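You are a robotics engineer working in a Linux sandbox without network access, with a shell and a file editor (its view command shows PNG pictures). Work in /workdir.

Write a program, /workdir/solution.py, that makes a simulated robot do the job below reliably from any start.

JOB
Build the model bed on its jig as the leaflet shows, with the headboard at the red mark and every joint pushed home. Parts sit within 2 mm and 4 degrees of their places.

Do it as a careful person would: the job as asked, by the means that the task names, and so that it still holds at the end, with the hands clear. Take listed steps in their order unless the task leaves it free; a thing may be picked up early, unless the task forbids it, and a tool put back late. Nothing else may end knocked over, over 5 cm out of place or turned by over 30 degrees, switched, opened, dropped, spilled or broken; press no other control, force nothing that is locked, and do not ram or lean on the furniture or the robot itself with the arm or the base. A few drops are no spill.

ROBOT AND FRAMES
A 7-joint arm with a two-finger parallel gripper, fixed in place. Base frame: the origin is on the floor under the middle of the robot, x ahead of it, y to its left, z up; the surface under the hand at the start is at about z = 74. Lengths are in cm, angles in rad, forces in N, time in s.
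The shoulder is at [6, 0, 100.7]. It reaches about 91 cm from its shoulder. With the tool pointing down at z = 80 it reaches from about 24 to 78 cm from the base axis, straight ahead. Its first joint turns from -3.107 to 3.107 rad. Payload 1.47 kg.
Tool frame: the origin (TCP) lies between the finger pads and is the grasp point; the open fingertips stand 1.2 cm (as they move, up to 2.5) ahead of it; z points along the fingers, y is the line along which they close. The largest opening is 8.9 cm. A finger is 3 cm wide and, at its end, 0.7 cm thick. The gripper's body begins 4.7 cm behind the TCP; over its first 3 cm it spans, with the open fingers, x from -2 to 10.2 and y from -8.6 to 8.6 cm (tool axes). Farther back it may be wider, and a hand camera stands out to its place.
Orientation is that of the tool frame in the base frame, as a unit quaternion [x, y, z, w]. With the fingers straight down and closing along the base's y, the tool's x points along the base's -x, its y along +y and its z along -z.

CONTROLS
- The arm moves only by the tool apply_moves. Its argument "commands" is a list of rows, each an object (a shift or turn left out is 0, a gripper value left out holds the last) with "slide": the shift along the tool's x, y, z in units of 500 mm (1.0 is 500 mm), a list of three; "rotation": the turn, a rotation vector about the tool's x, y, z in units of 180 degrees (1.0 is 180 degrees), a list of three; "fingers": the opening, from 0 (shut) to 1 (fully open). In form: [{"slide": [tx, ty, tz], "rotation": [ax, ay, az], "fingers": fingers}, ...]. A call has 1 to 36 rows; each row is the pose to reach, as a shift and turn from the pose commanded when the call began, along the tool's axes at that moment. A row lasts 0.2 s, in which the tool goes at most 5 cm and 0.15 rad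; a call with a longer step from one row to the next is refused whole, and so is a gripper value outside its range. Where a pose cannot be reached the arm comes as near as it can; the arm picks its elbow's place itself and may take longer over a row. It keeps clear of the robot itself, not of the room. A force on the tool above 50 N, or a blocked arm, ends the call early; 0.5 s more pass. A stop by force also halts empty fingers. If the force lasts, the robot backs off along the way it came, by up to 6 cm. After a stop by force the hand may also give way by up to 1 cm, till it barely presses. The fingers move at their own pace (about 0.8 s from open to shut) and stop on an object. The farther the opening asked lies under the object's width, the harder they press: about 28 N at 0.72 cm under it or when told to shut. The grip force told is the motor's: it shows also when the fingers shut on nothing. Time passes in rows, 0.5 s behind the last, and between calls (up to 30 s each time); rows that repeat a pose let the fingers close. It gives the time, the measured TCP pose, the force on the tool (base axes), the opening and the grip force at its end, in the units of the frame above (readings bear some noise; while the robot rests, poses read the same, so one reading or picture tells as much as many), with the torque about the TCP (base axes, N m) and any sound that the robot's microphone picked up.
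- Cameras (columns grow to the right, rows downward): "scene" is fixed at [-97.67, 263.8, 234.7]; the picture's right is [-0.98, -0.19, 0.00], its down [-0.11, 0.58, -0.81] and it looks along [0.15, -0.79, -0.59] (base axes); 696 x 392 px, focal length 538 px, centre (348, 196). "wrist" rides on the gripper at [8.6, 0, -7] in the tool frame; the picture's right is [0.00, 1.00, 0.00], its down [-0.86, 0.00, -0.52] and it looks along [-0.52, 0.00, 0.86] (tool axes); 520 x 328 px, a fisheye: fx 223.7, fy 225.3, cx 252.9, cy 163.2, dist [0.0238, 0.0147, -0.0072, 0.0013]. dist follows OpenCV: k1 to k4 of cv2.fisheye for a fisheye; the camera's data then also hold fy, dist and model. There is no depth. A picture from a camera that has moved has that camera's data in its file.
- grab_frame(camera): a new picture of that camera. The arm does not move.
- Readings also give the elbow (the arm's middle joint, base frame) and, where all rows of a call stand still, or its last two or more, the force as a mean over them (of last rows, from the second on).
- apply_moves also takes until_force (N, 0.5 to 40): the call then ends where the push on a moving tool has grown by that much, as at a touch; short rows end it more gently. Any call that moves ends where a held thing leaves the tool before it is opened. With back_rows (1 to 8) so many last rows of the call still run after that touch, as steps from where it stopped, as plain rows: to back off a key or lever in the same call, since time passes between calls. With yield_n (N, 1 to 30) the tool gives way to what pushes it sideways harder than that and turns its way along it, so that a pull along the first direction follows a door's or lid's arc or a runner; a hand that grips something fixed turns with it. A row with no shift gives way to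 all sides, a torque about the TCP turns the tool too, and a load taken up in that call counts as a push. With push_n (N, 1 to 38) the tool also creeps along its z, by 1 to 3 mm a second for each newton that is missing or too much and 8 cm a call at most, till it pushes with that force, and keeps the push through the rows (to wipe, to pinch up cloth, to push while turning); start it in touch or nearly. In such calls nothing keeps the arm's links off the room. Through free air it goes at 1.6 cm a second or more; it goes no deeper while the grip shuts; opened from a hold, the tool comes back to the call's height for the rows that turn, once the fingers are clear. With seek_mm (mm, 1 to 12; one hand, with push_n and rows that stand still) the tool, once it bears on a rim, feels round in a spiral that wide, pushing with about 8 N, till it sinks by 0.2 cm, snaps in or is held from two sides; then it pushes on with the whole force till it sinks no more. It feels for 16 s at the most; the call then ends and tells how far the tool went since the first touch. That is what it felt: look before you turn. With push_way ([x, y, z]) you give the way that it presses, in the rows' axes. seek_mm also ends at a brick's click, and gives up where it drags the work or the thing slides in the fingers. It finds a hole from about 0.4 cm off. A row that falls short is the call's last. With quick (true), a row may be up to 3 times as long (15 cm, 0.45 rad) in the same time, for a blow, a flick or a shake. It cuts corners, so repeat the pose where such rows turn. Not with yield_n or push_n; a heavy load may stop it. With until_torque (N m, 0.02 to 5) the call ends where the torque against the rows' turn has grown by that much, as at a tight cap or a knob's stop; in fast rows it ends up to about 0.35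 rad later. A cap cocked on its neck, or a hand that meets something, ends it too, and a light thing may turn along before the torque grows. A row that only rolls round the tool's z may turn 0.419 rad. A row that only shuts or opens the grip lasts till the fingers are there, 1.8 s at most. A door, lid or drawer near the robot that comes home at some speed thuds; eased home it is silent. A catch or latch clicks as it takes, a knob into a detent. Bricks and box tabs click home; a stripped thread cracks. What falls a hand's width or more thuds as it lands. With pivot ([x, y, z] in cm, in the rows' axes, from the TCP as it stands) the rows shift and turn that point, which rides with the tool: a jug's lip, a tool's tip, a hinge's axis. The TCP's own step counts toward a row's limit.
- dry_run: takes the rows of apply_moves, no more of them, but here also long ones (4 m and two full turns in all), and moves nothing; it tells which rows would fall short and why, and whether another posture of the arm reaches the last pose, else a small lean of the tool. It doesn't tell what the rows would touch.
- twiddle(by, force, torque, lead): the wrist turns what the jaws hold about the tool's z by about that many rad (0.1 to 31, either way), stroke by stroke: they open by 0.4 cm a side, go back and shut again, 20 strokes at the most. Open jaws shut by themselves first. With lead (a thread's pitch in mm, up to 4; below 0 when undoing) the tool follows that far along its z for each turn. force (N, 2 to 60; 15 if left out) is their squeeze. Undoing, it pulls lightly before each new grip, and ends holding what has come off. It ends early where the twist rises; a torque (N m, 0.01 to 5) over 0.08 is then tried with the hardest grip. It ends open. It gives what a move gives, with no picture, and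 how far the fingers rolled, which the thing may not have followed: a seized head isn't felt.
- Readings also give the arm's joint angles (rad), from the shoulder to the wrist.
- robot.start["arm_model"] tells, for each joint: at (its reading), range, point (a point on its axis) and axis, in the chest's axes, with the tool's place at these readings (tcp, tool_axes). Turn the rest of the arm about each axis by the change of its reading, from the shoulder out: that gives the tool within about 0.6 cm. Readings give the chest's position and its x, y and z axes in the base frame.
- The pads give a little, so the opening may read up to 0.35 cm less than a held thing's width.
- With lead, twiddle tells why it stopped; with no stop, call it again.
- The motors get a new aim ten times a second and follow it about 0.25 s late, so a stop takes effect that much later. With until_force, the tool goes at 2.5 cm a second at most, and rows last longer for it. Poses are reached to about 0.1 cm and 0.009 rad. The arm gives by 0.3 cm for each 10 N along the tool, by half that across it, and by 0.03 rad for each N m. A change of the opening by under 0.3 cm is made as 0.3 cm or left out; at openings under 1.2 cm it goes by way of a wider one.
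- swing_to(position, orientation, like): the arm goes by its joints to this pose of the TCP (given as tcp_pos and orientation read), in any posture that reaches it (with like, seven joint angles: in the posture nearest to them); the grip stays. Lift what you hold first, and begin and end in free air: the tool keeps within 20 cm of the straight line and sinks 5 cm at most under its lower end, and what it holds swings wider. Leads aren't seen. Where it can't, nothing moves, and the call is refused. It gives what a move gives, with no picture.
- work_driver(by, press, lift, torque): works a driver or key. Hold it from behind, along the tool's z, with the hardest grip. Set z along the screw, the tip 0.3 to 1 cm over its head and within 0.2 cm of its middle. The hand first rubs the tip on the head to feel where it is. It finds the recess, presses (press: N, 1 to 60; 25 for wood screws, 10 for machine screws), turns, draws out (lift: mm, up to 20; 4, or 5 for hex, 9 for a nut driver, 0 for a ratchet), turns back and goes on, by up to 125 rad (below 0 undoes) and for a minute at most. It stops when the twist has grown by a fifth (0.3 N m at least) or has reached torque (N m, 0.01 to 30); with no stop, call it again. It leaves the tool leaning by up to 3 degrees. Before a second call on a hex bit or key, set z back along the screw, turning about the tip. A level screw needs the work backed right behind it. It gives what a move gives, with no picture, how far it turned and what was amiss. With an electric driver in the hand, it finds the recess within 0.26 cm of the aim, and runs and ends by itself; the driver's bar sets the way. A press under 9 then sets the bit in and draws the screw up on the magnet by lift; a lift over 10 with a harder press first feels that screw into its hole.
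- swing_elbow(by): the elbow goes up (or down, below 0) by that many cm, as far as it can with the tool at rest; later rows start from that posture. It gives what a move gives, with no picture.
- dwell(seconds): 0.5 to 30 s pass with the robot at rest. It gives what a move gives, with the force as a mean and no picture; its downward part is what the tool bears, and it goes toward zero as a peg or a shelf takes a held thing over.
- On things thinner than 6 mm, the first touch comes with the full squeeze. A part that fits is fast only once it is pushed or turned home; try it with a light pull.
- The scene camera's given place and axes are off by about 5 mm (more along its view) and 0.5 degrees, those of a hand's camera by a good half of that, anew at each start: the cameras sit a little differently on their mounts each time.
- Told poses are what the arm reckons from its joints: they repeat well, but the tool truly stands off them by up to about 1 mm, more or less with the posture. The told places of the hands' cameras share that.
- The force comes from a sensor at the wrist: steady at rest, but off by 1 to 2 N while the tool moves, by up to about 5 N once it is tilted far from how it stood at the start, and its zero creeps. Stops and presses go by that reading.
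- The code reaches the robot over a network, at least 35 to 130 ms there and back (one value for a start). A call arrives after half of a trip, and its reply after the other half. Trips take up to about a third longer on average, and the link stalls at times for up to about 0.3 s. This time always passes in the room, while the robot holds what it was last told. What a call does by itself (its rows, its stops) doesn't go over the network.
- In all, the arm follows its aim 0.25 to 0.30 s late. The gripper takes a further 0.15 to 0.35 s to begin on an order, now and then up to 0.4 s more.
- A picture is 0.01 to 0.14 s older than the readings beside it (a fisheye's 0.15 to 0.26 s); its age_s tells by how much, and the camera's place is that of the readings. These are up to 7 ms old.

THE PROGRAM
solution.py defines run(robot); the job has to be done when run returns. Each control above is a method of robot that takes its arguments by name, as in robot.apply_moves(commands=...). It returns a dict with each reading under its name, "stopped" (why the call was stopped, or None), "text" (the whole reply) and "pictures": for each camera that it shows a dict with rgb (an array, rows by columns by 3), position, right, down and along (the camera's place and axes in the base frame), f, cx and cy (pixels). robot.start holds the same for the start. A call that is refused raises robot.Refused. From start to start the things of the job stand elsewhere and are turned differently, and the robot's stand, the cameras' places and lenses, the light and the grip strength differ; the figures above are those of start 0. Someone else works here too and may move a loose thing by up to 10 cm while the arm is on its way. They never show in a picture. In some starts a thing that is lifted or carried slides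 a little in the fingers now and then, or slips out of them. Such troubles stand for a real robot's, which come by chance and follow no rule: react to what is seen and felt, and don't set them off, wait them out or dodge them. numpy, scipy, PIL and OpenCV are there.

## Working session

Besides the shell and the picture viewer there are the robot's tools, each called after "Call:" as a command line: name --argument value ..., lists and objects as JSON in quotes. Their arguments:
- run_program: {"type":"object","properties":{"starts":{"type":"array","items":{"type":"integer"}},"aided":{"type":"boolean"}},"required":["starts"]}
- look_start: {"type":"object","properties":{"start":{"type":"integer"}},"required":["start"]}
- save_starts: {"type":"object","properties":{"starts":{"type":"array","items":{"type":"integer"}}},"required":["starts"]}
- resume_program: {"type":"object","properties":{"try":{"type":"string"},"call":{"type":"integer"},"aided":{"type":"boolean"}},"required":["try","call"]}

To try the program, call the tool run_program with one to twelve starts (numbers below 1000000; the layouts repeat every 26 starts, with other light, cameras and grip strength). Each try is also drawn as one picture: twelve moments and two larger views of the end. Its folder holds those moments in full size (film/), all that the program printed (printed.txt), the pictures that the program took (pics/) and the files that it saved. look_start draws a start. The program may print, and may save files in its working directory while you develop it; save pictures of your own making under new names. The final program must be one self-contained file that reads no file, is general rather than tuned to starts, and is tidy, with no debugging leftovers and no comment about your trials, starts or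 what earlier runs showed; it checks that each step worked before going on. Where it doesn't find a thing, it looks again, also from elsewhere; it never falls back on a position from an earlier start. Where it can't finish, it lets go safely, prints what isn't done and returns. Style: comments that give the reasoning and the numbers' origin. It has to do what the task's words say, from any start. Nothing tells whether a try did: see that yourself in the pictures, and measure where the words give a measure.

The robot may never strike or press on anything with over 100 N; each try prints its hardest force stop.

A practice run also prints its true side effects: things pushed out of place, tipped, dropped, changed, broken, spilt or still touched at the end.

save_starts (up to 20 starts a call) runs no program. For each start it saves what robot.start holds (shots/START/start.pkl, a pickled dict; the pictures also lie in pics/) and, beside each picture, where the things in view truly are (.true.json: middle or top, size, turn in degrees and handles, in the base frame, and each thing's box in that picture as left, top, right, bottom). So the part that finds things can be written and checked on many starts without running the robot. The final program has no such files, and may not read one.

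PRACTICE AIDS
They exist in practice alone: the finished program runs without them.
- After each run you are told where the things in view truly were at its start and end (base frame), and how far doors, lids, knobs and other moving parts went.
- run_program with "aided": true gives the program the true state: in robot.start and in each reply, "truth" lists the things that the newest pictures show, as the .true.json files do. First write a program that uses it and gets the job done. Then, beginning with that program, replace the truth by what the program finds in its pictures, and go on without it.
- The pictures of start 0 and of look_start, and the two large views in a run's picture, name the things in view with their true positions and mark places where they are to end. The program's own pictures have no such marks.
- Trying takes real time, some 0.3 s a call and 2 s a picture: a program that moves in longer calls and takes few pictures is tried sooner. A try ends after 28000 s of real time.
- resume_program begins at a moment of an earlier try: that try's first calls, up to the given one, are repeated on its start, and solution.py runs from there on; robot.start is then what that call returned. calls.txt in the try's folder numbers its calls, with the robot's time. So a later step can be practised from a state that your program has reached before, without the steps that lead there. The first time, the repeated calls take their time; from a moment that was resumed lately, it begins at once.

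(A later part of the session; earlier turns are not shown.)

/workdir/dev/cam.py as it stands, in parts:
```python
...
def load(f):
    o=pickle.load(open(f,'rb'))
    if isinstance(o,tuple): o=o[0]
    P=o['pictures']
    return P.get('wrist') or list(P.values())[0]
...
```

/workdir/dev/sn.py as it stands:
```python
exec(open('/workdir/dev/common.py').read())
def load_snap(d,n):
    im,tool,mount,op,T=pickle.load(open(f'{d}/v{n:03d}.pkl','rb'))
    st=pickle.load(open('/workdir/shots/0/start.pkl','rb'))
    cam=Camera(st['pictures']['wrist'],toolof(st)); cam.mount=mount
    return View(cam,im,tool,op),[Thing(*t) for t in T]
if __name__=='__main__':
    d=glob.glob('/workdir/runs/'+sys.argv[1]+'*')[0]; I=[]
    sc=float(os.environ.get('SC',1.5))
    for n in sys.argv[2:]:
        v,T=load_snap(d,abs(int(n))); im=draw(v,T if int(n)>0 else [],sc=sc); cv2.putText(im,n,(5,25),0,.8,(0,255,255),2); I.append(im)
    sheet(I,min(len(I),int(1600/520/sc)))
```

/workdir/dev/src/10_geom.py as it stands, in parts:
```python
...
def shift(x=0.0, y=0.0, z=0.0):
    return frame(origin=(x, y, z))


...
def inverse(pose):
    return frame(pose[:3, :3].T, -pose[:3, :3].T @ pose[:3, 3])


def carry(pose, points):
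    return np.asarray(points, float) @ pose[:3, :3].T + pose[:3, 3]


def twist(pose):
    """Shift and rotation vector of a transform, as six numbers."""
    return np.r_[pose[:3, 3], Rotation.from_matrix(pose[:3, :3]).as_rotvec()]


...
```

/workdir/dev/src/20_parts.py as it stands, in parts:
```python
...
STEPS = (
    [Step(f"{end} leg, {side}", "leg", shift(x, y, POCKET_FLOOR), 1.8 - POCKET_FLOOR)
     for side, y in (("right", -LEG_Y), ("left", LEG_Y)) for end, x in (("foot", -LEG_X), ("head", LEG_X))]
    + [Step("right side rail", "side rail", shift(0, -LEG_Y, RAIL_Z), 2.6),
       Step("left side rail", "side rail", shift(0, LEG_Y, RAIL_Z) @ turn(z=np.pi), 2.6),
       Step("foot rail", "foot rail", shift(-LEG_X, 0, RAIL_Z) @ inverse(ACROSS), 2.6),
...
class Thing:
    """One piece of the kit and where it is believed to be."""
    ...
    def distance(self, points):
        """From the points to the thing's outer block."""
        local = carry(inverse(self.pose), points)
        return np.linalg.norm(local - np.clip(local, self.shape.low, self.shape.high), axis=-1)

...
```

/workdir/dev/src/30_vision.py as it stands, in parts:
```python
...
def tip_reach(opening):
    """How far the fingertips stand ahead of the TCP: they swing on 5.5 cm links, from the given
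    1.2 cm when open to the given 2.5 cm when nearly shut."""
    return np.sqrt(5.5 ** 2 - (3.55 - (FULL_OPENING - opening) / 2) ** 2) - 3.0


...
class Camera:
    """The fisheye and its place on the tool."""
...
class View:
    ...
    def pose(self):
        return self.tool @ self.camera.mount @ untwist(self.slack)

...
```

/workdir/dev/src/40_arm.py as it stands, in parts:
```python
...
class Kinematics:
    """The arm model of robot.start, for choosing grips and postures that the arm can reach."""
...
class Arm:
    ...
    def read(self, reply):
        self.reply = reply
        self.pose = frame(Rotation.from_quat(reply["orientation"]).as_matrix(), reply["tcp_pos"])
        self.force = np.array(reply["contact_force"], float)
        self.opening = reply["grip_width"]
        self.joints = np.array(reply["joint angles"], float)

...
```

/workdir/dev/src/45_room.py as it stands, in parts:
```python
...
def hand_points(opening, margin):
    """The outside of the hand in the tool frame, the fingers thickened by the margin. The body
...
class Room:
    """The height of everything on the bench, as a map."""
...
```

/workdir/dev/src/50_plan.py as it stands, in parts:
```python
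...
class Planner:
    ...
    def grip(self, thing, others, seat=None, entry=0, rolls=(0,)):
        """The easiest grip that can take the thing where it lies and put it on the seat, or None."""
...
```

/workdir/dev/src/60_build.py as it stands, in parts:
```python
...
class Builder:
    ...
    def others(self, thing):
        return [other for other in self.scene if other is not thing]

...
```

```bash
cd /workdir && cat dev/common.py; cat runs/012_start11/log.txt | cut -c1-220 | head -230
```

```text
import glob,pickle,json,time,sys,os
for f in sorted(glob.glob('/workdir/dev/src/*.py')): exec(compile(open(f).read(),f,'exec'))
np.set_printoptions(precision=3,suppress=True,linewidth=170)
def toolof(r): return frame(Rotation.from_quat(r['orientation']).as_matrix(),r['tcp_pos'])
def load_survey(s):
    D=pickle.load(open(sorted(glob.glob(f'/workdir/runs/*_start{s}/survey.pkl'))[-1],'rb'))
    cam=Camera(D[0][0],toolof(D[0][1]))
    return cam,[View(cam,p['rgb'],toolof(r),r['grip_width']) for p,r in D]
def draw(v,things,scene=None,sc=2,mask=False,col=(255,0,0)):
    im=v.image[...,::-1].clip(0,255).astype(np.uint8).copy()
    if mask: im[~v.free]=im[~v.free]//2+np.array([0,90,0],np.uint8)
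    im=cv2.resize(im,None,fx=sc,fy=sc,interpolation=cv2.INTER_CUBIC)
    for t in things:
        P,_=sightings(v,t,scene or things)
        for u in (v.pixels(P)+.5)*sc-.5: cv2.circle(im,tuple(np.round(u*16).astype(int)),10,col,-1,cv2.LINE_AA,4)
    return im
def sheet(T,n,f='/workdir/dev/a.png'):
    T=list(T)
    while len(T)%n: T.append(T[0]*0)
    cv2.imwrite(f,np.vstack([np.hstack(T[i:i+n]) for i in range(0,len(T),n)]))
NM={'model leg':'leg','long side rail':'side rail','foot rail':'foot rail','notched head rail':'head rail','centre beam':'beam','model slat':'slat','forked post':'post','cherry plank':'cherry plank','dark plank':'dark plank'}
def truth(s):
    T={}
    for c in ('scene','wrist'):
        for q in json.load(open(f'/workdir/shots/{s}/pics/000_{c}.true.json'))['things']: T[tuple(q['centre'])]=q
    return list(T.values())
def errs(s,F):
    E=[]
    for q in truth(s):
        c=[f for f in F if f.kind==NM.get(q['name'])]
        if not c: continue
        f=min(c,key=lambda f:np.linalg.norm(f.centre-q['centre']))
        E.append(f.centre-q['centre'])
    return np.mean(E,0),np.std(E,0)
survey 20
  side side rail -388.3
  side side rail -266.0
  side head rail -70.7
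  side foot rail -69.1
survey [53.812 12.497 73.953 -0.001 -0.     1.571] [ 8.54   0.053 -6.694]
foot leg, right 46.7 13:39:55
   <checkpoint step call 37>
  see leg True ev 97/124 64/78
   [v1 call 39]
 pick leg cost 0.2 moved [ 0.077 -0.088  0.002] None w 3.2 25.7
   [v2 call 44]
  hand [-0.056  0.171 -0.029  0.006  0.017 -0.   ] work [ 0.005 -0.003  0.008] ev 59/86 42/56
  align 1 [ 0.029  0.052  0.006 -0.003 -0.002  0.003]
   <checkpoint hover call 45>
  lower stopped in row 8:  [-0.041 -0.038 -0.104 -0.003 -0.002  0.003] [-0.5 -0.1  0.6]
   [v3 call 49]
  check foot leg, right:0.13/-0.12 ev 92/120 52/68
head leg, right 92.7 13:40:38
   <checkpoint step call 49>
  see leg True ev 102/124 65/78
   [v4 call 51]
 pick leg cost 0.1 moved [ 0.101 -0.096 -0.01 ] None w 3.2 25.7
   [v5 call 56]
  hand [-0.111  0.09   0.048  0.001  0.018 -0.003] work [ 0.014 -0.007  0.005] ev 60/87 44/56
  align 1 [ 0.048 -0.035  0.056 -0.002 -0.001  0.007]
   <checkpoint hover call 57>
  lower stopped in row 6:  [-0.032 -0.071  0.516  0.001 -0.001  0.007] [-0.5 -0.6  0.3]
  WIGGLE 0.5159567173594155 [-3.5 -2.8  5.3]
   [v6 call 61]
  hand [ 0.04   0.006 -0.057 -0.    -0.007 -0.001] work [ 0.011 -0.012  0.034] ev 62/87 42/56
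  align 1 [-0.034  0.043 -0.027 -0.001  0.004  0.   ]
   <checkpoint hover call 62>
  lower stopped in row 9:  [-0.044  0.003 -0.097 -0.001  0.004  0.   ] [-0.2  0.4  0.1]
   [v7 call 66]
  check foot leg, right:0.05/0.78 ev 21/24 13/16 | head leg, right:0.09/-0.14 ev 96/120 56/68
foot leg, left 120.4 13:41:19
   <checkpoint step call 66>
  see leg True ev 99/124 62/78
   [v8 call 68]
 pick leg cost 0.2 moved [ 0.016  0.015 -0.007] None w 3.2 26.1
   [v9 call 73]
  hand [-0.101  0.109  0.045 -0.004  0.013 -0.   ] work [0.038 0.013 0.015] ev 60/86 43/55
  align 3 [0.017 0.049 0.039 0.009 0.001 0.   ]
   <checkpoint hover call 76>
  lower stopped in row 5:  [-0.053  0.009  0.539  0.009  0.001  0.   ] [-0.3 -0.3  0. ]
  WIGGLE 0.24959477215354298 [ 0.4 -2.2 -0.2]
  lower stopped in row 4:  [-0.049  0.062 -0.061  0.008  0.003  0.   ] [ 0.1 -0.4  0.5]
   [v10 call 82]
  check foot leg, right:0.26/-0.14 ev 97/118 45/64 | foot leg, left:0.11/-0.13 ev 98/120 51/68
head leg, left 147.2 13:41:57
   <checkpoint step call 82>
  see leg True ev 98/124 63/78
   [v11 call 84]
 pick leg cost 0.0 moved [ 0.021 -0.062  0.003] None w 3.2 25.8
   [v12 call 89]
  hand [-0.111 -0.01   0.06  -0.     0.012 -0.   ] work [ 0.051 -0.022  0.03 ] ev 60/86 46/56
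  align 2 [-0.041  0.038  0.107  0.001 -0.001  0.001]
   <checkpoint hover call 91>
  lower stopped in row 5:  [-0.032  0.007  0.497  0.001 -0.001  0.003] [-0.4  0.2 -0.3]
  WIGGLE 0.1972834388075313 [-0.6  0.3 -0.5]
  lower stopped in row 3:  [-0.041 -0.002 -0.093  0.001 -0.001  0.001] [-0.7  0.2  0.4]
   [v13 call 97]
  check head leg, right:0.23/-0.11 ev 101/118 50/64 | foot leg, left:0.07/0.77 ev 19/20 12/16 | head leg, left:0.16/-0.19 ev 92/120 54/68
right side rail 177.1 13:42:34
   <checkpoint step call 97>
  see side rail True ev 186/208 56/68
   [v14 call 99]
  side side rail -56.6
 pick side rail cost 0.2 moved [-0.062 -0.053 -0.001] None w 1.22 25.8
   [v15 call 104]
  hand [-0.03   0.091 -0.081 -0.002 -0.002  0.001] work [0.037 0.041 0.011] ev 71/86 26/30
  align 1 [ 0.004  0.009 -0.031 -0.001  0.001 -0.002]
   <checkpoint hover call 105>
  lower stopped in row 15: [ 0.034 -0.011  0.009 -0.001  0.001 -0.002] [-0.6  0.6  0.8]
   [v16 call 109]
  check head leg, right:0.02/-0.26 ev 0/46 16/19 | right side rail:0.06/-0.03 ev 164/186 47/58
left side rail 197.3 13:43:03
   <checkpoint step call 109>
  see side rail True ev 190/210 56/68
   [v17 call 111]
  side side rail -52.9
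 pick side rail cost 0.1 moved [ 0.004 -0.04   0.002] None w 1.22 25.6
   [v18 call 116]
  hand [-0.03   0.031 -0.06   0.002 -0.003 -0.   ] work [0.036 0.081 0.075] ev 70/87 26/30
  align 1 [ 0.027  0.041 -0.021 -0.003 -0.002 -0.   ]
   <checkpoint hover call 117>
  lower stopped in row 15: [ 0.041  0.037 -0.061 -0.005 -0.003 -0.   ] [-0.2  0.5  0.4]
   [v19 call 121]
  check head leg, left:0.02/-0.14 ev 0/48 12/18 | left side rail:0.02/-0.00 ev 180/210 55/68
foot rail 216.9 13:43:31
   <checkpoint step call 121>
  see foot rail True ev 129/148 19/22
   [v20 call 123]
  side foot rail -8.8
 pick foot rail cost 0.0 moved [-0.045 -0.083 -0.002] None w 1.22 25.6
   [v21 call 128]
  hand [-0.089  0.071  0.009  0.002  0.009  0.001] work [0.011 0.007 0.042] ev 44/48 5/6
  align 3 [-0.018 -0.048 -0.036  0.002  0.006 -0.003]
   <checkpoint hover call 132>
  lower stopped in row 10: [ 0.013 -0.029  1.063  0.002  0.    -0.003] [-0.7  0.3  0.3]
  WIGGLE 1.0426641553678024 [-4.3  0.4  6.2]
   [v22 call 136]
  hand [-0.006  0.004  0.004 -0.001  0.013 -0.001] work [-0.002 -0.005  0.027] ev 45/49 5/5
  align 0 [-0.009 -0.023  0.009  0.    -0.015 -0.001]
   <checkpoint hover call 136>
  lower stopped in row 5:  [-0.016 -0.043  1.023  0.    -0.013 -0.001] [-1.2  0.9  0.3]
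  WIGGLE 0.6428675452566068 [-1.5  0.8 -0.1]
  lower stopped in row 6:  [-0.009 -0.063 -0.098  0.    -0.015 -0.001] [-1.3  0.5  1. ]
   [v23 call 142]
  check foot leg, right:0.04/-0.02 ev 0/42 30/54 | foot leg, left:0.06/0.88 ev 29/51 21/33 | foot rail:0.05/0.00 ev 119/148 18/22
head rail 250.6 13:44:51
   <checkpoint step call 142>
  see head rail True ev 131/144 44/54
   [v24 call 144]
  side head rail -10.8
 pick head rail cost 0.0 moved [ 0.128 -0.01  -0.001] None w 1.22 26.1
   [v25 call 149]
  hand [ 0.008  0.068 -0.018  0.001 -0.006  0.   ] work [-0.033 -0.063  0.041] ev 36/47 25/30
  align 3 [ 0.042  0.033 -0.015 -0.001 -0.    -0.004]
   <checkpoint hover call 153>
  lower stopped in row 15: [ 0.032 -0.007 -0.025 -0.001 -0.    -0.004] [-0.7  0.3  0.6]
   [v26 call 157]
  check head leg, right:0.03/-0.36 ev 0/31 27/42 | left side rail:0.21/-0.01 ev 205/226 56/78 | foot rail:0.24/-0.07 ev 143/158 24/33 | head rail:0.08/-0.03 ev 103/128 43/54
centre beam 273.7 13:45:39
   <checkpoint step call 157>
  see beam True ev 147/154 8/8
   [v27 call 159]
 pick beam cost 0.4 moved [-0.031 -0.058  0.001] None w 1.22 25.8
   [v28 call 164]
  hand [ 0.012  0.029  0.206  0.    -0.001 -0.001] work [ 0.009 -0.041  0.029] ev 46/52 4/4
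  align 2 [-0.017 -0.015 -0.047 -0.    -0.001 -0.001]
   <checkpoint hover call 166>
  lower stopped in row 14: [ 0.047 -0.071 -0.263 -0.002 -0.006 -0.   ] [-0.5  0.6  1. ]
   [v29 call 170]
  check centre beam:0.03/-0.02 ev 131/154 8/8
slat 1 296.7 13:46:14
   <checkpoint step call 170>
  see slat True ev 110/114 15/21
   [v30 call 172]
 pick slat cost 0.0 moved [-0.013  0.005  0.001] None w 1.6 26.0
   [v31 call 177]
  hand [-0.036  0.102  0.047 -0.     0.009  0.001] work [ 0.016 -0.106 -0.027] ev 61/66 10/16
  align 3 [ 0.029  0.045  0.08  -0.    -0.001 -0.005]
   <checkpoint hover call 181>
  lower stopped in row 7:  [-0.082  0.015 -0.05  -0.     0.003 -0.005] [-0.6  0.7  0.6]
   [v32 call 185]
  check foot leg, right:0.04/0.02 ev 13/61 31/48 | slat 1:0.06/0.02 ev 97/114 15/21
slat 2 320.6 13:46:44
   <checkpoint step call 185>
  see slat True ev 108/114 10/10
   [v33 call 187]
 pick slat cost 0.0 moved [-0.004 -0.006  0.002] None w 1.6 26.1
   [v34 call 192]
  hand [ 0.     0.03   0.136 -0.     0.01  -0.001] work [ 0.024 -0.153 -0.004] ev 61/66 11/21
  align 3 [ 0.026 -0.01   0.081  0.002  0.002 -0.003]
   <checkpoint hover call 196>
  lower stopped in row 7:  [-0.025 -0.014 -0.109  0.004  0.006 -0.003] [0.2 0.5 1.4]
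   [v35 call 200]
  check slat 2:0.03/0.00 ev 98/114 10/10
slat 3 344.6 13:47:13
   <checkpoint step call 200>
  see slat True ev 110/114 10/10
   [v36 call 202]
 pick slat cost 0.0 moved [-0.013 -0.021  0.   ] None w 1.6 25.8
   [v37 call 207]
  hand [-0.041  0.012  0.126 -0.     0.007 -0.   ] work [ 0.004 -0.134  0.014] ev 60/66 12/21
  align 3 [0.007 0.073 0.022 0.002 0.001 0.003]
   <checkpoint hover call 211>
  lower stopped in row 7:  [-0.043  0.023 -0.138  0.002  0.001  0.001] [0.1 1.2 0.1]
   [v38 call 215]
  check slat 3:0.04/0.01 ev 97/114 9/10
slat 4 369.7 13:47:41
   <checkpoint step call 215>
  see slat True ev 109/114 10/10
   [v39 call 217]
 pick slat cost 0.0 moved [-0.033  0.051  0.001] None w 1.6 26.2
   [v40 call 222]
  hand [0.008 0.034 0.053 0.    0.01  0.011] work [-0.011 -0.149  0.049] ev 59/66 13/16
  align 2 [-0.012 -0.024 -0.004  0.003  0.     0.003]
   <checkpoint hover call 224>
  lower stopped in row 7:  [-0.088 -0.069 -0.144  0.001  0.006  0.001] [-0.1  0.6  0. ]
   [v41 call 228]
  check centre beam:0.10/0.06 ev 126/138 6/6 | slat 4:0.04/-0.04 ev 98/114 10/10
slat 5 392.4 13:48:06
   <checkpoint step call 228>
  see slat True ev 111/114 10/10
   [v42 call 230]
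 pick slat cost 0.3 moved [ 0.012  0.049 -0.002] None w 1.6 26.1
   [v43 call 235]
  hand [-0.031  0.101  0.078  0.001  0.011 -0.003] work [ 0.025 -0.093  0.054] ev 62/70 5/5
  align 3 [-0.023  0.013 -0.01   0.002  0.002  0.004]
   <checkpoint hover call 239>
  lower stopped in row 7:  [-0.057  0.016 -0.126  0.002  0.011  0.002] [-0.6  0.8  0.3]
   [v44 call 243]
  check head leg, right:0.10/-0.13 ev 21/65 30/45 | slat 5:0.04/0.08 ev 109/114 10/10
right post 417.3 13:48:30
   <checkpoint step call 243>
  see post True ev 178/200 36/63
   [v45 call 245]
 pick post cost 6.0 moved [ 0.005  0.035 -0.   ] None w 2.4 25.9
   [v46 call 250]
  hand [-0.021 -0.01  -0.014 -0.002 -0.002 -0.001] work [-0.017  0.026  0.039] ev 85/128 29/43
  lower stopped in row 4:  [ 0.056  0.073  0.028  0.007 -0.002  0.001] [-0.6  0.8 -0.3]
  see post True ev 151/190 56/73
   [v47 call 256]
 pick post cost 0.0 moved [ 0.102  0.046 -0.007] None w 2.4 26.3
   [v48 call 261]
  hand [-0.096  0.043  0.019  0.002  0.007  0.001] work [ 0.032 -0.075  0.015] ev 110/162 44/55
  align 2 [ 0.035  0.016  0.014 -0.005 -0.002 -0.001]
   <checkpoint hover call 263>
  lower stopped in row 15: [ 0.005 -0.044 -0.056 -0.005 -0.002 -0.001] [-0.2  0.9  0.5]
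   [v49 call 267]
  check head leg, right:0.05/-0.19 ev 14/74 38/48 | centre beam:0.66/-0.01 ev 75/98 7/8 | slat 5:0.22/-0.02 ev 94/114 7/13 | right post:0.16/-0.11 ev 145/177 38/60
left post 464.2 13:49:17
   <checkpoint step call 267>
  see post True ev 178/200 37/63
   [v50 call 269]
 pick post cost 5.0 moved [ 0.015 -0.109 -0.   ] None w 2.4 25.6
   [v51 call 274]
  hand [ 0.052  0.122 -0.021 -0.004 -0.017 -0.   ] work [-0.032  0.024  0.014] ev 86/128 33/43
  lower stopped in row 5:  [ 0.062 -0.054  0.038 -0.003 -0.001  0.004] [-0.5  1.2  0.3]
  see post True ev 157/190 57/73
   [v52 call 280]
 pick post cost 0.0 moved [ 0.175  0.009 -0.004] None w 2.4 25.7
   [v53 call 285]
  hand [-0.114  0.049  0.09   0.005  0.011  0.   ] work [ 0.022 -0.109  0.056] ev 109/162 46/56
  align 2 [ 0.054 -0.009 -0.012  0.001 -0.005 -0.004]
   <checkpoint hover call 287>
  lower stopped in row 13: [ 0.053 -0.059  0.308  0.001 -0.005 -0.004] [-0.2  0.7 -0.5]
```

```bash
cd /workdir && ls runs/012_start11 | head -30; ls runs/012_start11/film; ls runs/012_start11/*.png
```

```text
c0037.pkl
c0045.pkl
c0049.pkl
c0057.pkl
c0062.pkl
c0066.pkl
c0076.pkl
c0082.pkl
c0091.pkl
c0097.pkl
c0105.pkl
c0109.pkl
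c0117.pkl
c0121.pkl
c0132.pkl
c0136.pkl
c0142.pkl
c0153.pkl
c0157.pkl
c0166.pkl
c0170.pkl
c0181.pkl
c0185.pkl
c0196.pkl
c0200.pkl
c0211.pkl
c0215.pkl
c0224.pkl
c0228.pkl
c0239.pkl
00_0s.png
01_23s.png
02_75s.png
03_99s.png
04_125s.png
05_166s.png
06_206s.png
07_262s.png
08_327s.png
09_407s.png
10_511s.png
11_630s.png
runs/012_start11/film.png
```

```bash
cd /workdir && cat runs/012_start11/log.txt | cut -c1-220 | tail -n +231; ls runs/012_start11/pics | tail -3; ls runs/012_start11 | grep -v pkl
```

```text
  WIGGLE -0.03115624121156202 [-0.7  1.2 -0.5]
  lower stopped in row 3:  [-0.066 -0.049 -0.082  0.001 -0.005 -0.004] [-0.3  1.   0. ]
   [v54 call 293]
  check right post:0.08/0.01 ev 2/132 31/37 | left post:0.07/-0.13 ev 144/185 53/66
plank 1 515.8 13:50:25
   <checkpoint step call 293>
  see cherry plank True ev 124/140 25/54
   [v55 call 295]
 pick cherry plank cost 0.2 moved [ 0.003  0.003 -0.001] None w 1.22 26.1
   [v56 call 300]
  hand [-0.006  0.078  0.013 -0.001 -0.004  0.003] work [ 0.051 -0.075 -0.004] ev 43/54 19/22
  align 2 [-0.02  -0.028  0.026 -0.     0.001  0.002]
   <checkpoint hover call 302>
  lower stopped in row 36: [-0.031 -0.018 -0.025 -0.    -0.005  0.002] [-0.3  1.   0.5]
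   [v57 call 306]
  check centre beam:1.12/-0.07 ev 85/103 10/16 | slat 5:1.44/-0.02 ev 85/138 6/8 | right post:0.07/-0.01 ev 29/157 35/42 | plank 1:0.07/-0.02 ev 87/107 12/14
plank 2 542.0 13:51:05
   <checkpoint step call 306>
  see dark plank True ev 116/140 46/52
   [v58 call 308]
 pick dark plank cost 0.0 moved [0.027 0.035 0.003] None w 1.22 26.3
   [v59 call 313]
  hand [-0.044 -0.009 -0.091  0.002 -0.013  0.002] work [ 0.049 -0.078 -0.013] ev 42/52 20/24
  align 2 [ 0.05  -0.013  0.034  0.003  0.     0.002]
   <checkpoint hover call 315>
  lower stopped in row 26: [-0.044 -0.033  0.064  0.003 -0.002  0.004] [-0.6  0.8  0.8]
   [v60 call 319]
  check head leg, right:0.03/-0.27 ev 0/18 24/32 | head leg, left:0.07/-0.63 ev 27/29 5/6 | centre beam:1.12/-0.07 ev 84/102 10/16 | right post:0.12/-0.09 ev 57/131 33/46 | plank 2:0.07/-0.01 ev 86/106 13/14
plank 3 566.9 13:51:44
   <checkpoint step call 319>
  see cherry plank True ev 124/140 30/52
   [v61 call 321]
 pick cherry plank cost 0.0 moved [ 0.015 -0.021  0.001] None w 1.22 26.5
   [v62 call 326]
  hand [-0.022 -0.078 -0.065  0.    -0.003  0.   ] work [ 0.082 -0.089 -0.054] ev 46/54 23/25
  align 3 [ 0.023  0.037 -0.023 -0.001 -0.004 -0.002]
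   <checkpoint hover call 330>
  lower stopped in row 17: [-0.017 -0.032  0.067 -0.001 -0.004 -0.002] [-0.5  1.   0.7]
   [v63 call 334]
  check head leg, right:0.04/0.12 ev 0/24 20/28 | right side rail:0.28/0.18 ev 149/191 24/38 | centre beam:1.16/-0.04 ev 93/108 11/17 | right post:0.05/-0.14 ev 13/93 34/41 | plank 3:0.03/-0.01 ev 113/135 12/14
cap 592.4 13:52:18
   <checkpoint step call 334>
  see cap True ev 131/144 17/22
   [v64 call 336]
 pick cap cost 0.4 moved [-0.061  0.489 -0.001] None w 3.39 25.5
   [v65 call 341]
  hand [-0.041  0.005 -0.045  0.001  0.001 -0.002] work [ 0.03  -0.068 -0.017] ev 61/67 10/11
  align 2 [-0.015 -0.044  0.013 -0.003  0.007 -0.   ]
   <checkpoint hover call 343>
  lower stopped in row 8:  [-0.085 -0.124 -0.027 -0.003  0.007 -0.   ] [-0.3  0.4  0.7]
   [v66 call 347]
  check left side rail:0.22/0.09 ev 87/115 12/18 | foot rail:0.17/0.14 ev 160/182 31/40 | cap:0.04/-0.01 ev 123/144 20/22
   [v67 call 349]
   [v68 call 351]
   [v69 call 353]
   [v70 call 355]
   [v71 call 357]
398_wrist.png
400_wrist.json
400_wrist.png
calls.txt
film
film.png
log.txt
pics
printed.txt
room.npz
solution.py
```

View /workdir/runs/012_start11/film.png

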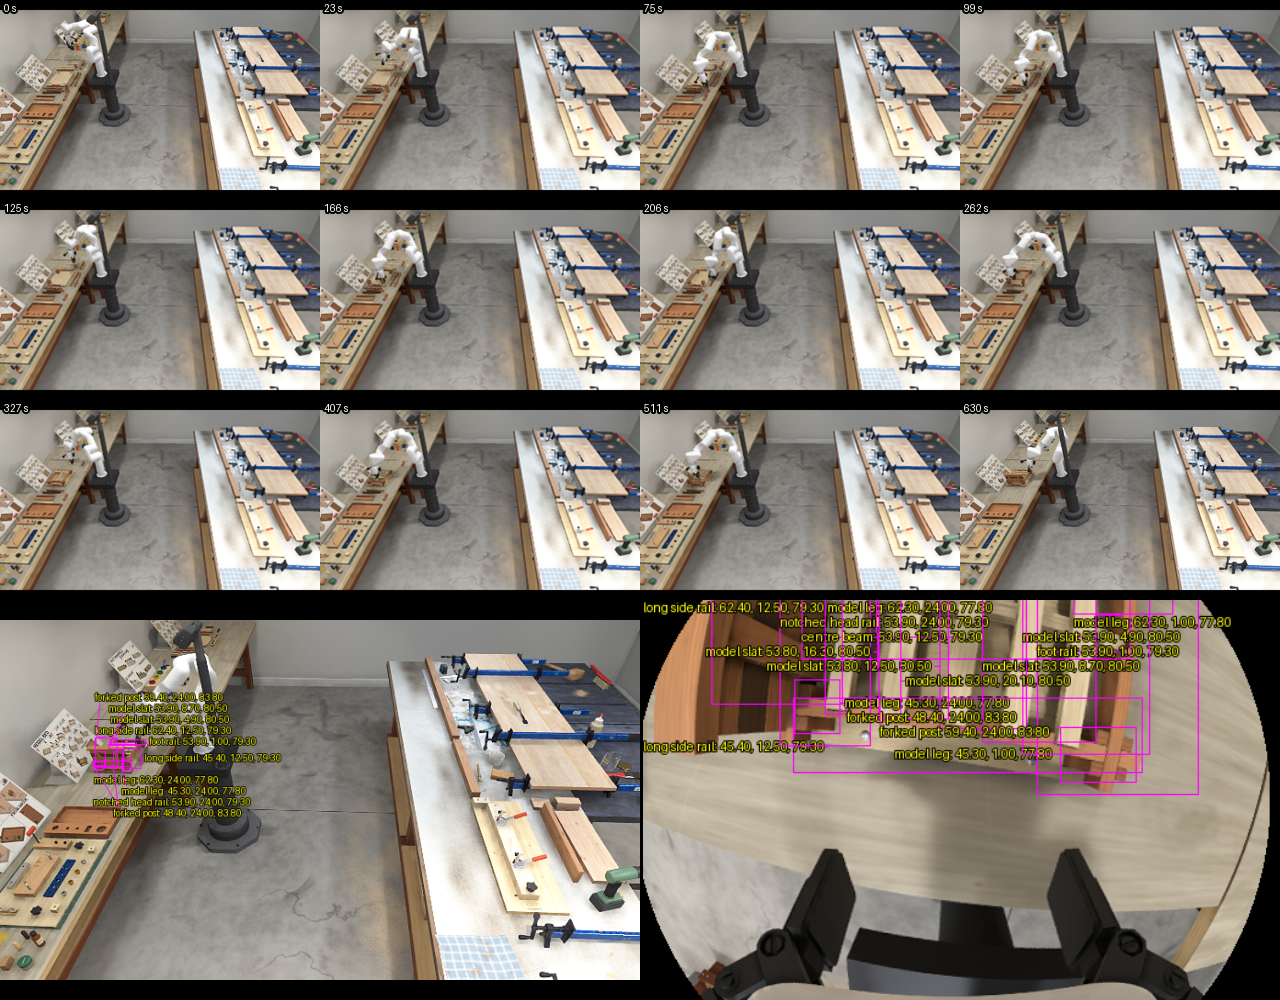

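```bash
cd /workdir && grep -v -e checkpoint -e "  check" -e align runs/012_start10/log.txt | cut -c1-200 | sed -n 1,200p | tail -90
```

```text
  lower stopped in row 15: [ 0.048 -0.022  0.031  0.003 -0.001  0.005] [-0.1  0.3  0.5]
   [v19 call 129]
left side rail 225.1 13:43:40
  see side rail True ev 191/212 62/72
   [v20 call 131]
  side side rail -66.8
 pick side rail cost 0.1 moved [ 0.022 -0.008 -0.002] stopped in row 7: the force on the tool passed its limit at 50 N (the readings are from after the stop); the commanded pose is now the measured on
 TROUBLE the grip missed
   [v21 call 137]
   [v22 call 139]
   [v23 call 141]
   [v24 call 143]
   [v25 call 145]
 find again [40.001 11.789 75.121] []
  see side rail True ev 191/214 63/72
   [v26 call 147]
  side side rail -51.4
 pick side rail cost 0.1 moved [ 0.038 -0.03  -0.   ] stopped in row 7: the force on the tool changed by as much as was asked; the commanded pose now lies on the row's line, as far along as the tool g
 TROUBLE the grip missed
   [v27 call 153]
   [v28 call 155]
   [v29 call 157]
   [v30 call 159]
   [v31 call 161]
 find again [40.014 11.784 75.138] []
  see side rail True ev 190/212 62/72
   [v32 call 163]
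  side side rail -63.6
 pick side rail cost 0.1 moved [-0.016 -0.051 -0.   ] stopped in row 7: the force on the tool changed by as much as was asked; the commanded pose now lies on the row's line, as far along as the tool g
 TROUBLE the grip missed
   [v33 call 169]
   [v34 call 171]
   [v35 call 173]
   [v36 call 175]
   [v37 call 177]
 find again [39.981 11.845 75.13 ] []
  see side rail True ev 194/214 62/72
   [v38 call 179]
  side side rail -60.3
 pick side rail cost 0.1 moved [ 0.045 -0.003 -0.001] stopped in row 7: the force on the tool changed by as much as was asked; the commanded pose now lies on the row's line, as far along as the tool g
 TROUBLE the grip missed
   [v39 call 185]
   [v40 call 187]
   [v41 call 189]
   [v42 call 191]
   [v43 call 193]
 find again [40.019 11.785 75.12 ] []
  see side rail True ev 188/212 63/72
   [v44 call 195]
  side side rail -60.4
 pick side rail cost 0.1 moved [ 0.041 -0.03   0.   ] stopped in row 7: the force on the tool changed by as much as was asked; the commanded pose now lies on the row's line, as far along as the tool g
 TROUBLE the grip missed
   [v45 call 201]
   [v46 call 203]
   [v47 call 205]
   [v48 call 207]
   [v49 call 209]
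 find again [39.997 11.801 75.143] []
  see side rail True ev 193/212 63/72
   [v50 call 211]
  side side rail -61.2
 pick side rail cost 0.1 moved [ 0.025 -0.046  0.001] stopped in row 7: the force on the tool changed by as much as was asked; the commanded pose now lies on the row's line, as far along as the tool g
 TROUBLE the grip missed
   [v51 call 217]
   [v52 call 219]
   [v53 call 221]
   [v54 call 223]
   [v55 call 225]
 find again [39.984 11.802 75.129] []
  see side rail True ev 194/212 62/72
   [v56 call 227]
  side side rail -61.2
 pick side rail cost 0.1 moved [-0.012 -0.047 -0.001] stopped in row 7: the force on the tool changed by as much as was asked; the commanded pose now lies on the row's line, as far along as the tool g
 TROUBLE the grip missed
   [v57 call 233]
   [v58 call 235]
   [v59 call 237]
   [v60 call 239]
   [v61 call 241]
 find again [39.982 11.835 75.145] []
  see side rail True ev 192/214 63/72
   [v62 call 243]
  side side rail -59.9
 pick side rail cost 0.1 moved [ 0.013 -0.035 -0.001] stopped in row 7: the force on the tool changed by as much as was asked; the commanded pose now lies on the row's line, as far along as the tool g
 TROUBLE the grip missed
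   [v63 call 249]
   [v64 call 251]
   [v65 call 253]
   [v66 call 255]
   [v67 call 257]
```

```bash
cd /workdir && grep -n -B6 -A3 -e TROUBLE -e DROP -e "HAND s" runs/012_start8/log.txt | grep -v checkpoint | cut -c1-220 | head -90
```

```text
99-foot rail 222.8 13:44:12
101-  see foot rail True ev 133/148 19/22
102-   [v21 call 128]
103-  side foot rail -7.4
104- pick foot rail cost 0.2 moved [-0.042 -0.019 -0.001] stopped in row 8: the force on the tool changed by as much as was asked; the commanded pose now lies on the row's line, as far along as the tool got w 2.16 0.3
105: TROUBLE the grip missed
107-   [v22 call 134]
108-   [v23 call 136]
--
200-  check slat 4:0.05/0.02 ev 109/114 10/10
201-slat 5 401.3 13:48:26
203-  see slat True ev 109/114 17/21
204-   [v48 call 241]
205- pick slat cost 3.1 moved [ 0.017  0.023 -0.002] None w 0.0 21.2
206: TROUBLE the grip missed
208-   [v49 call 249]
209-   [v50 call 251]
--
249-  check head leg, right:0.06/-0.06 ev 15/83 37/48 | centre beam:0.76/0.02 ev 80/99 12/18 | slat 4:0.26/0.04 ev 126/137 9/15 | right post:0.05/-0.08 ev 144/174 43/62
250-left post 530.6 13:50:34
252-  see post True ev 155/205 30/56
253-   [v64 call 310]
254- pick post cost 8.4 moved [-0.015 -0.083  0.001] None w 2.39 26.9
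255:  HAND searched
256-   [v65 call 315]
257-  hand [ 0.707 -0.026  1.519 -0.033 -0.419  0.008] work [0. 0. 0.] ev 68/149 25/59
258: TROUBLE the part in the fingers cannot be made out
260:  HAND searched
261-   [v66 call 318]
262-  hand [-0.635  0.077 -0.368 -0.033 -0.302  0.009] work [ 0.084  0.194 -0.01 ] ev 68/134 16/36
263: TROUBLE the part in the fingers cannot be made out
265:  HAND searched
266-   [v67 call 320]
267-  hand [ 0.725 -0.04   1.696 -0.033 -0.411  0.008] work [ 0.035  0.181 -0.044] ev 70/152 22/60
268: TROUBLE the part in the fingers cannot be made out
270:  HAND searched
271-   [v68 call 322]
272-  hand [ 0.474 -0.034  1.36  -0.03  -0.478  0.008] work [ 0.044  0.18  -0.054] ev 66/145 24/58
273: TROUBLE the part in the fingers cannot be made out
275:  HAND searched
276-   [v69 call 324]
277-  hand [-0.571  0.086 -0.507 -0.035 -0.3    0.01 ] work [ 0.06   0.194 -0.033] ev 63/132 15/36
278: TROUBLE the part in the fingers cannot be made out
280:  HAND searched
281-   [v70 call 326]
282-  hand [-0.47   0.077 -0.274 -0.035 -0.276  0.011] work [ 0.048  0.141 -0.089] ev 67/138 15/36
283: TROUBLE the part in the fingers cannot be made out
285:  HAND searched
286-   [v71 call 328]
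287-  hand [ 0.617 -0.052  1.762 -0.03  -0.499  0.008] work [ 0.071  0.202 -0.038] ev 69/149 23/58
288: TROUBLE the part in the fingers cannot be made out
290:  HAND searched
291-   [v72 call 330]
292-  hand [ 0.504 -0.043  1.508 -0.029 -0.507  0.008] work [ 0.076  0.24  -0.069] ev 66/146 26/58
293: TROUBLE the part in the fingers cannot be made out
295:  DROP None 8.89 [55.17 -4.16 88.51]
```

```bash
cd /workdir && grep -n -A3 -E "^(13[0-9]|14[7-9]|150)\b" runs/012_start10/calls.txt | cut -c1-300 | head -40; grep " pick" runs/012_start10/log.txt | cut -c150-330; python3 dev/sn.py 012_start10 20 26
```

```text
130:130 229.0 s apply_moves
131:131 229.2 s grab_frame
132:132 230.3 s apply_moves
133:133 232.2 s apply_moves
134:134 233.1 s apply_moves
135:135 234.8 s apply_moves
136:136 239.7 s apply_moves
137:137 239.8 s grab_frame
138:138 242.1 s apply_moves
139:139 242.2 s grab_frame
140-140 244.7 s apply_moves
141-141 244.9 s grab_frame
142-142 247.3 s apply_moves
--
147:147 256.3 s grab_frame
148:148 257.4 s apply_moves
149:149 259.5 s apply_moves
150:150 260.4 s apply_moves
151-151 262.1 s apply_moves
152-152 267.0 s apply_moves
153-153 267.1 s grab_frame





he stop); the commanded pose is now the measured one w 2.76 0.1
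 lies on the row's line, as far along as the tool got w 2.79 0.1
 lies on the row's line, as far along as the tool got w 2.79 0.0
 lies on the row's line, as far along as the tool got w 2.76 0.0
 lies on the row's line, as far along as the tool got w 2.79 0.0
 lies on the row's line, as far along as the tool got w 2.85 0.0
 lies on the row's line, as far along as the tool got w 2.85 0.0
 lies on the row's line, as far along as the tool got w 2.76 0.1
```

View /workdir/dev/a.png

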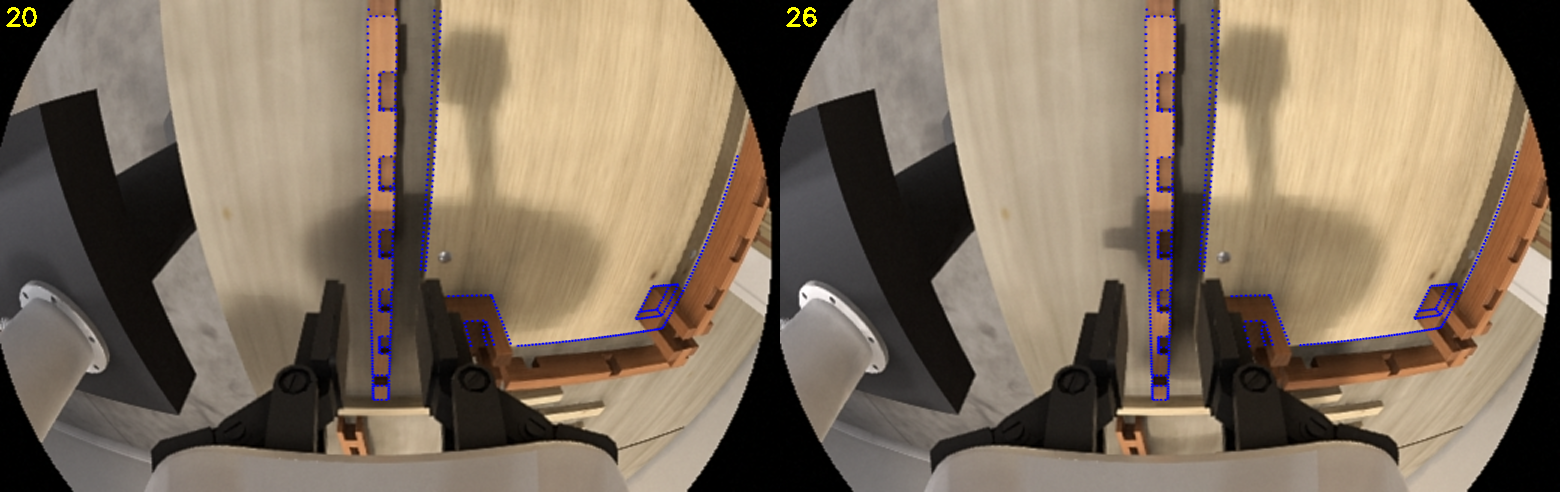

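```bash
cd /workdir && cat > dev/ck.py <<'EOF'
exec(open('/workdir/dev/common.py').read())
class FakeArm(Arm):
    def __init__(s,c):
        s.kinematics=Kinematics.__new__(Kinematics); s.kinematics.__dict__.update(c['kin']); s.read(c['reply']); s.aim=c['aim']
def load_ck(run,n):
    d=glob.glob('/workdir/runs/'+run)[0]
    c=pickle.load(open(f'{d}/c{n:04d}.pkl','rb'))
    b=Builder.__new__(Builder); T=lambda t:None if t is None else Thing(*t)
    b.jig=T(c['jig']); b.loose=[T(t) for t in c['loose']]; b.built={k:T(t) for k,t in c['built'].items()}; b.held=T(c['held']); b.hold=c['hold']
    b.arm=FakeArm(c); b.camera=Camera.__new__(Camera); b.camera.__dict__.update(c['cam']); b.surveyed=c['surveyed']
    b.room=Room.__new__(Room); b.room.__dict__.update(dict(np.load(d+'/room.npz'))); b.planner=Planner(b.arm,b.room)
    return b
EOF
cat > dev/t.tmp.py <<'EOF'
exec(open('/workdir/dev/ck.py').read())
for run,n,name in (('012_start10',129,'left side rail'),('012_start8',126,'foot rail')):
    b=load_ck(run,n); step=[s for s in STEPS if s.name==name][0]
    print('jig',twist(b.jig.pose))
    for t in b.loose:
        if t.kind==step.kind:
            g=b.planner.grip(t,b.others(t),b.jig.pose@step.seat,step.entry)
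            tool=g.part@g.hold
            print(twist(t.pose),g.cost,g.opening,'tool',twist(tool),'in jig',twist(inverse(b.jig.pose)@tool), 'tip',tip_reach(g.opening))
            for o in b.others(t):
                dd=o.distance(carry(tool,hand_points(round(g.opening,1),0)))
                if dd.min()<2: print('  near',o.kind,dd.min(),hand_points(round(g.opening,1),0)[dd.argmin()])
EOF
ls runs/012_start8/c01*.pkl | head -20; python3 dev/t.tmp.py; grep -n "" runs/012_start8/calls.txt | sed -n 126,134p; python3 dev/sn.py 012_start8 21 48 64
```

```text
runs/012_start8/c0109.pkl
runs/012_start8/c0113.pkl
runs/012_start8/c0122.pkl
runs/012_start8/c0126.pkl
runs/012_start8/c0132.pkl
runs/012_start8/c0153.pkl
runs/012_start8/c0159.pkl
runs/012_start8/c0168.pkl
runs/012_start8/c0174.pkl
runs/012_start8/c0182.pkl
runs/012_start8/c0186.pkl
runs/012_start8/c0197.pkl
jig [53.824 17.548 73.861 -0.002  0.001  1.572]
[40.011 11.81  73.81   0.002 -0.001 -1.567] 0.12404557848189934 2.8 tool [40.009 11.809 76.91   2.217  2.226  0.   ] in jig [-5.728 13.82   3.047 -3.141 -0.005 -0.003] tip 2.476303497798493
  near jig 0.4166941140397178 [-1.5    2.1    1.276]
jig [63.851  2.501 73.998 -0.     0.002  1.568]
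[ 66.893 -14.586  74.017  -0.001  -0.      0.165] 0.15078607137521452 2.1 tool [ 66.893 -14.585  77.111   3.131   0.258   0.   ] in jig [-17.081  -3.088   3.094  -2.399   2.028  -0.002] tip 2.497672234682603
  near jig 0.30254708822108967 [ 1.5   -1.75   2.498]
  near leg 0.9028450528768222 [ 5.66  -3.111 -4.4  ]
  near side rail 0.9018810115183782 [ 5.66  -2.222 -4.4  ]
126:126 222.8 s grab_frame
127:127 227.3 s apply_moves
128:128 227.4 s grab_frame
129:129 228.5 s apply_moves
130:130 230.8 s apply_moves
131:131 231.6 s apply_moves
132:132 233.2 s apply_moves
133:133 236.6 s apply_moves
134:134 236.7 s grab_frame
```

View /workdir/dev/a.png

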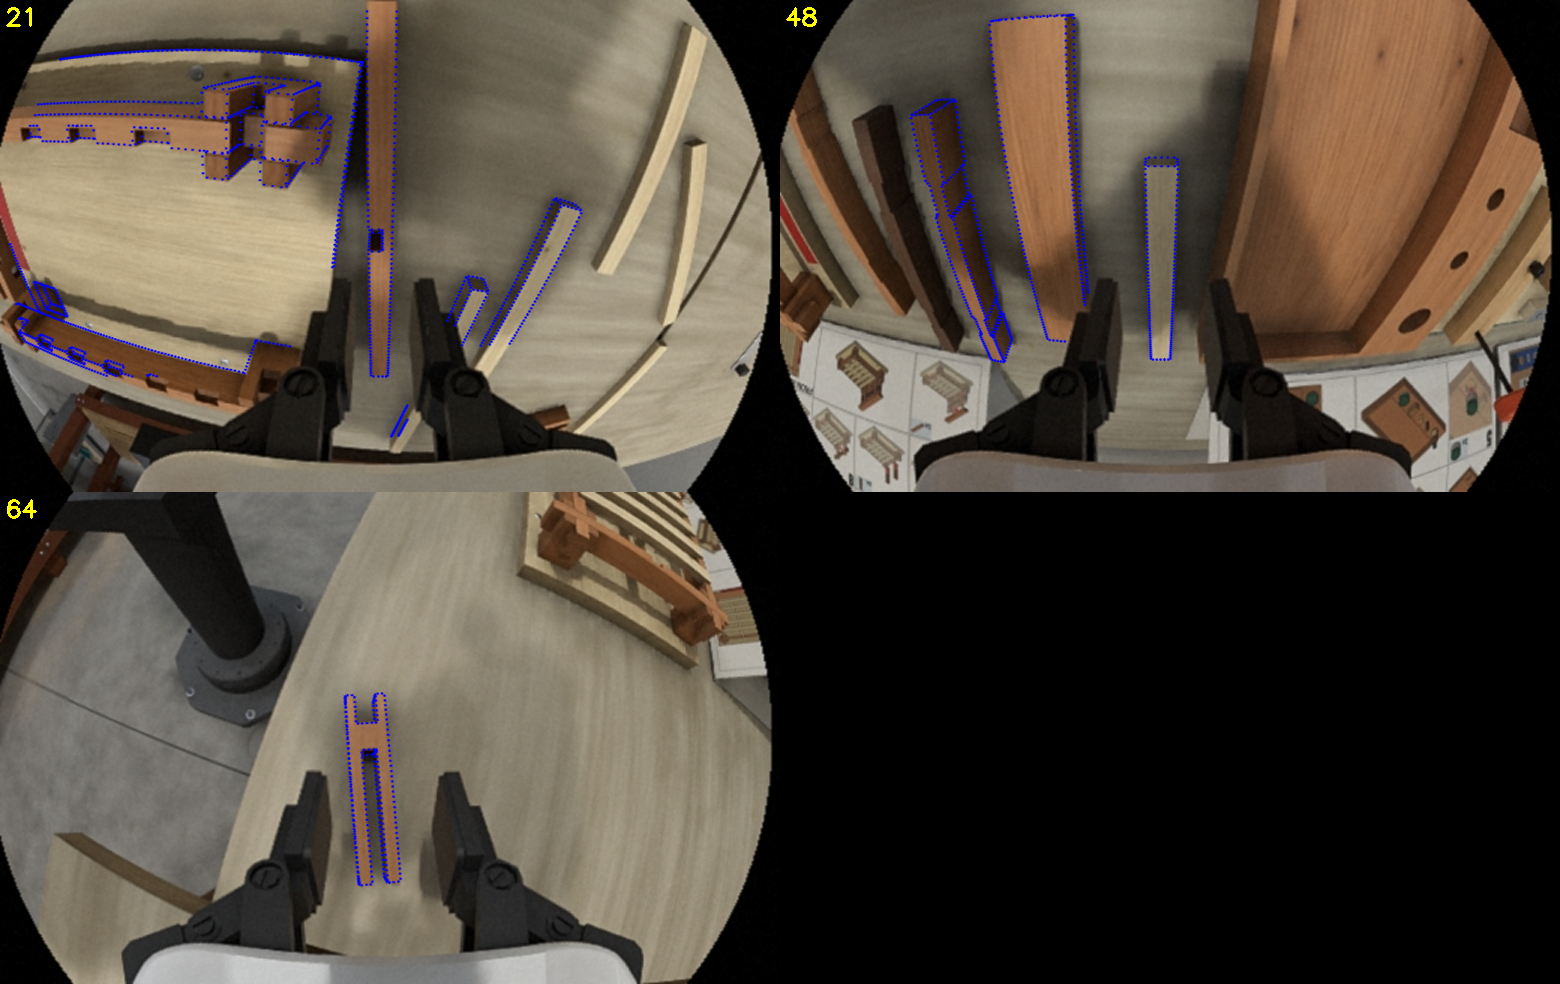

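```bash
cd /workdir && ls runs/012_start10/c01*.pkl runs/012_start8/c02[45]*.pkl; cat > dev/t.tmp.py <<'EOF'
exec(open('/workdir/dev/ck.py').read())
for run,n in (('012_start10',135),('012_start10',151),('012_start10',167),('012_start8',132),('012_start8',247)):
    b=load_ck(run,n); tool=shift(z=-7)@b.arm.aim
    print(run,n,twist(tool),b.arm.opening, 'jig',twist(inverse(b.jig.pose)@tool))
    P=hand_points(round(b.arm.opening,1),0)
    for o in b.scene:
        dd=o.distance(carry(tool,P))
        if dd.min()<2: print('  near',o.kind,dd.min(),P[dd.argmin()])
EOF
python3 dev/t.tmp.py;  sed -n 100,135p runs/012_start8/log.txt | cut -c1-200; sed -n 200,225p runs/012_start8/log.txt | cut -c1-200
```

```text
runs/012_start10/c0104.pkl
runs/012_start10/c0108.pkl
runs/012_start10/c0114.pkl
runs/012_start10/c0125.pkl
runs/012_start10/c0129.pkl
runs/012_start10/c0135.pkl
runs/012_start10/c0151.pkl
runs/012_start10/c0167.pkl
runs/012_start10/c0183.pkl
runs/012_start10/c0199.pkl
runs/012_start8/c0246.pkl
012_start10 135 [40.002 11.79  77.52   2.219  2.223 -0.001] 2.76 jig [-5.747 13.827  3.657 -3.141 -0.001 -0.001]
  near jig 0.4272443467542466 [-1.5    2.1    2.076]
  near side rail 0.7978904544341475 [-0.75  -1.4    1.276]
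012_start10 151 [40.014 11.785 77.55   2.218  2.225 -0.001] 2.79 jig [-5.752 13.814  3.687 -3.141 -0.003 -0.002]
  near jig 0.413009578142276 [-1.5    2.1    2.076]
  near side rail 0.7971472558743798 [-1.5   -1.4    1.276]
012_start10 167 [39.981 11.845 77.51  -2.217 -2.225 -0.   ] 2.79 jig [-5.693 13.847  3.647 -3.141 -0.004 -0.003]
  near jig 0.4451238551128789 [-1.5    2.1    2.076]
  near side rail 0.7966592009898733 [-1.5   -1.4    1.276]
012_start8 132 [ 66.854 -14.611  77.57    3.131   0.257   0.   ] 2.16 jig [-17.107  -3.049   3.554  -2.398   2.029  -0.002]
  near jig 0.28084815167471255 [ 1.5   -1.8    2.496]
  near leg 1.3634087000363255 [ 4.82 -4.   -4.4 ]
  near side rail 1.3625408043757772 [ 5.66  -2.222 -4.4  ]
  near foot rail 0.49928157988915844 [-1.5   -1.1    1.296]
   <checkpoint step call 126>
  see foot rail True ev 133/148 19/22
   [v21 call 128]
  side foot rail -7.4
 pick foot rail cost 0.2 moved [-0.042 -0.019 -0.001] stopped in row 8: the force on the tool changed by as much as was asked; the commanded pose now lies on the row's line, as far along as the tool g
 TROUBLE the grip missed
   <checkpoint trouble call 132>
   [v22 call 134]
   [v23 call 136]
   [v24 call 138]
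   [v25 call 140]
   [v26 call 142]
 find again [ 66.855 -14.611  75.291] []
  see foot rail True ev 131/150 17/22
   [v27 call 144]
  side foot rail -8.8
 pick foot rail cost 0.2 moved [-0.114 -0.089 -0.003] None w 1.2 27.1
   [v28 call 149]
  hand [-0.002  0.023 -0.008 -0.001  0.004  0.006] work [-0.089  0.004  0.004] ev 45/51 5/6
  align 3 [-0.014  0.133  0.022  0.001  0.005  0.004]
   <checkpoint hover call 153>
  lower stopped in row 11: [0.05  0.003 1.162 0.001 0.001 0.002] [ 0.6 -0.4  1.1]
  WIGGLE 0.751642738708739 [ 0.6 -0.8 -0.2]
  lower stopped in row 7:  [-0.022  0.023 -0.028  0.001  0.001  0.004] [ 0.3 -1.   0.4]
   [v29 call 159]
  check foot leg, right:0.04/-0.15 ev 0/39 27/48 | foot rail:0.05/-0.04 ev 123/148 19/22
head rail 272.3 13:45:35
   <checkpoint step call 159>
  see head rail True ev 126/145 36/48
   [v30 call 161]
  side head rail -3.3
 pick head rail cost 0.0 moved [ 0.101 -0.007 -0.002] None w 1.2 27.0
   [v31 call 166]
  hand [-0.028  0.03  -0.045  0.001 -0.003  0.001] work [0.    0.005 0.026] ev 44/51 27/30
  align 2 [ 0.036 -0.027 -0.067 -0.004  0.004 -0.003]
   <checkpoint hover call 168>
  check slat 4:0.05/0.02 ev 109/114 10/10
slat 5 401.3 13:48:26
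   <checkpoint step call 238>
  see slat True ev 109/114 17/21
   [v48 call 241]
 pick slat cost 3.1 moved [ 0.017  0.023 -0.002] None w 0.0 21.2
 TROUBLE the grip missed
   <checkpoint trouble call 246>
   [v49 call 249]
   [v50 call 251]
   [v51 call 253]
   [v52 call 255]
   [v53 call 257]
 find again [69.793 46.521 74.446] []
  see slat True ev 112/114 10/10
   [v54 call 259]
 pick slat cost 4.0 moved [0.041 0.016 0.   ] None w 1.61 26.8
   [v55 call 264]
  hand [ 0.056  0.072  0.315  0.005 -0.001 -0.002] work [-0.095  0.037  0.016] ev 67/69 5/5
  lower stopped in row 6:  [-0.069 -0.007 -0.297  0.001  0.004  0.004] [-0.3  0.  -0.4]
  see slat True ev 106/114 10/21
   [v56 call 270]
 pick slat cost 0.1 moved [ 0.207  0.038 -0.001] None w 1.61 27.1
   [v57 call 275]
  hand [ 0.023 -0.009 -0.282 -0.    -0.009 -0.   ] work [ 0.015 -0.054  0.06 ] ev 56/65 15/21
  align 3 [ 0.056 -0.029  0.064  0.001 -0.009  0.   ]Traceback (most recent call last):
  File "/workdir/dev/t.tmp.py", line 3, in <module>
    b=load_ck(run,n); tool=shift(z=-7)@b.arm.aim
  File "<string>", line 7, in load_ck
FileNotFoundError: [Errno 2] No such file or directory: '/workdir/runs/012_start8/c0247.pkl'
```

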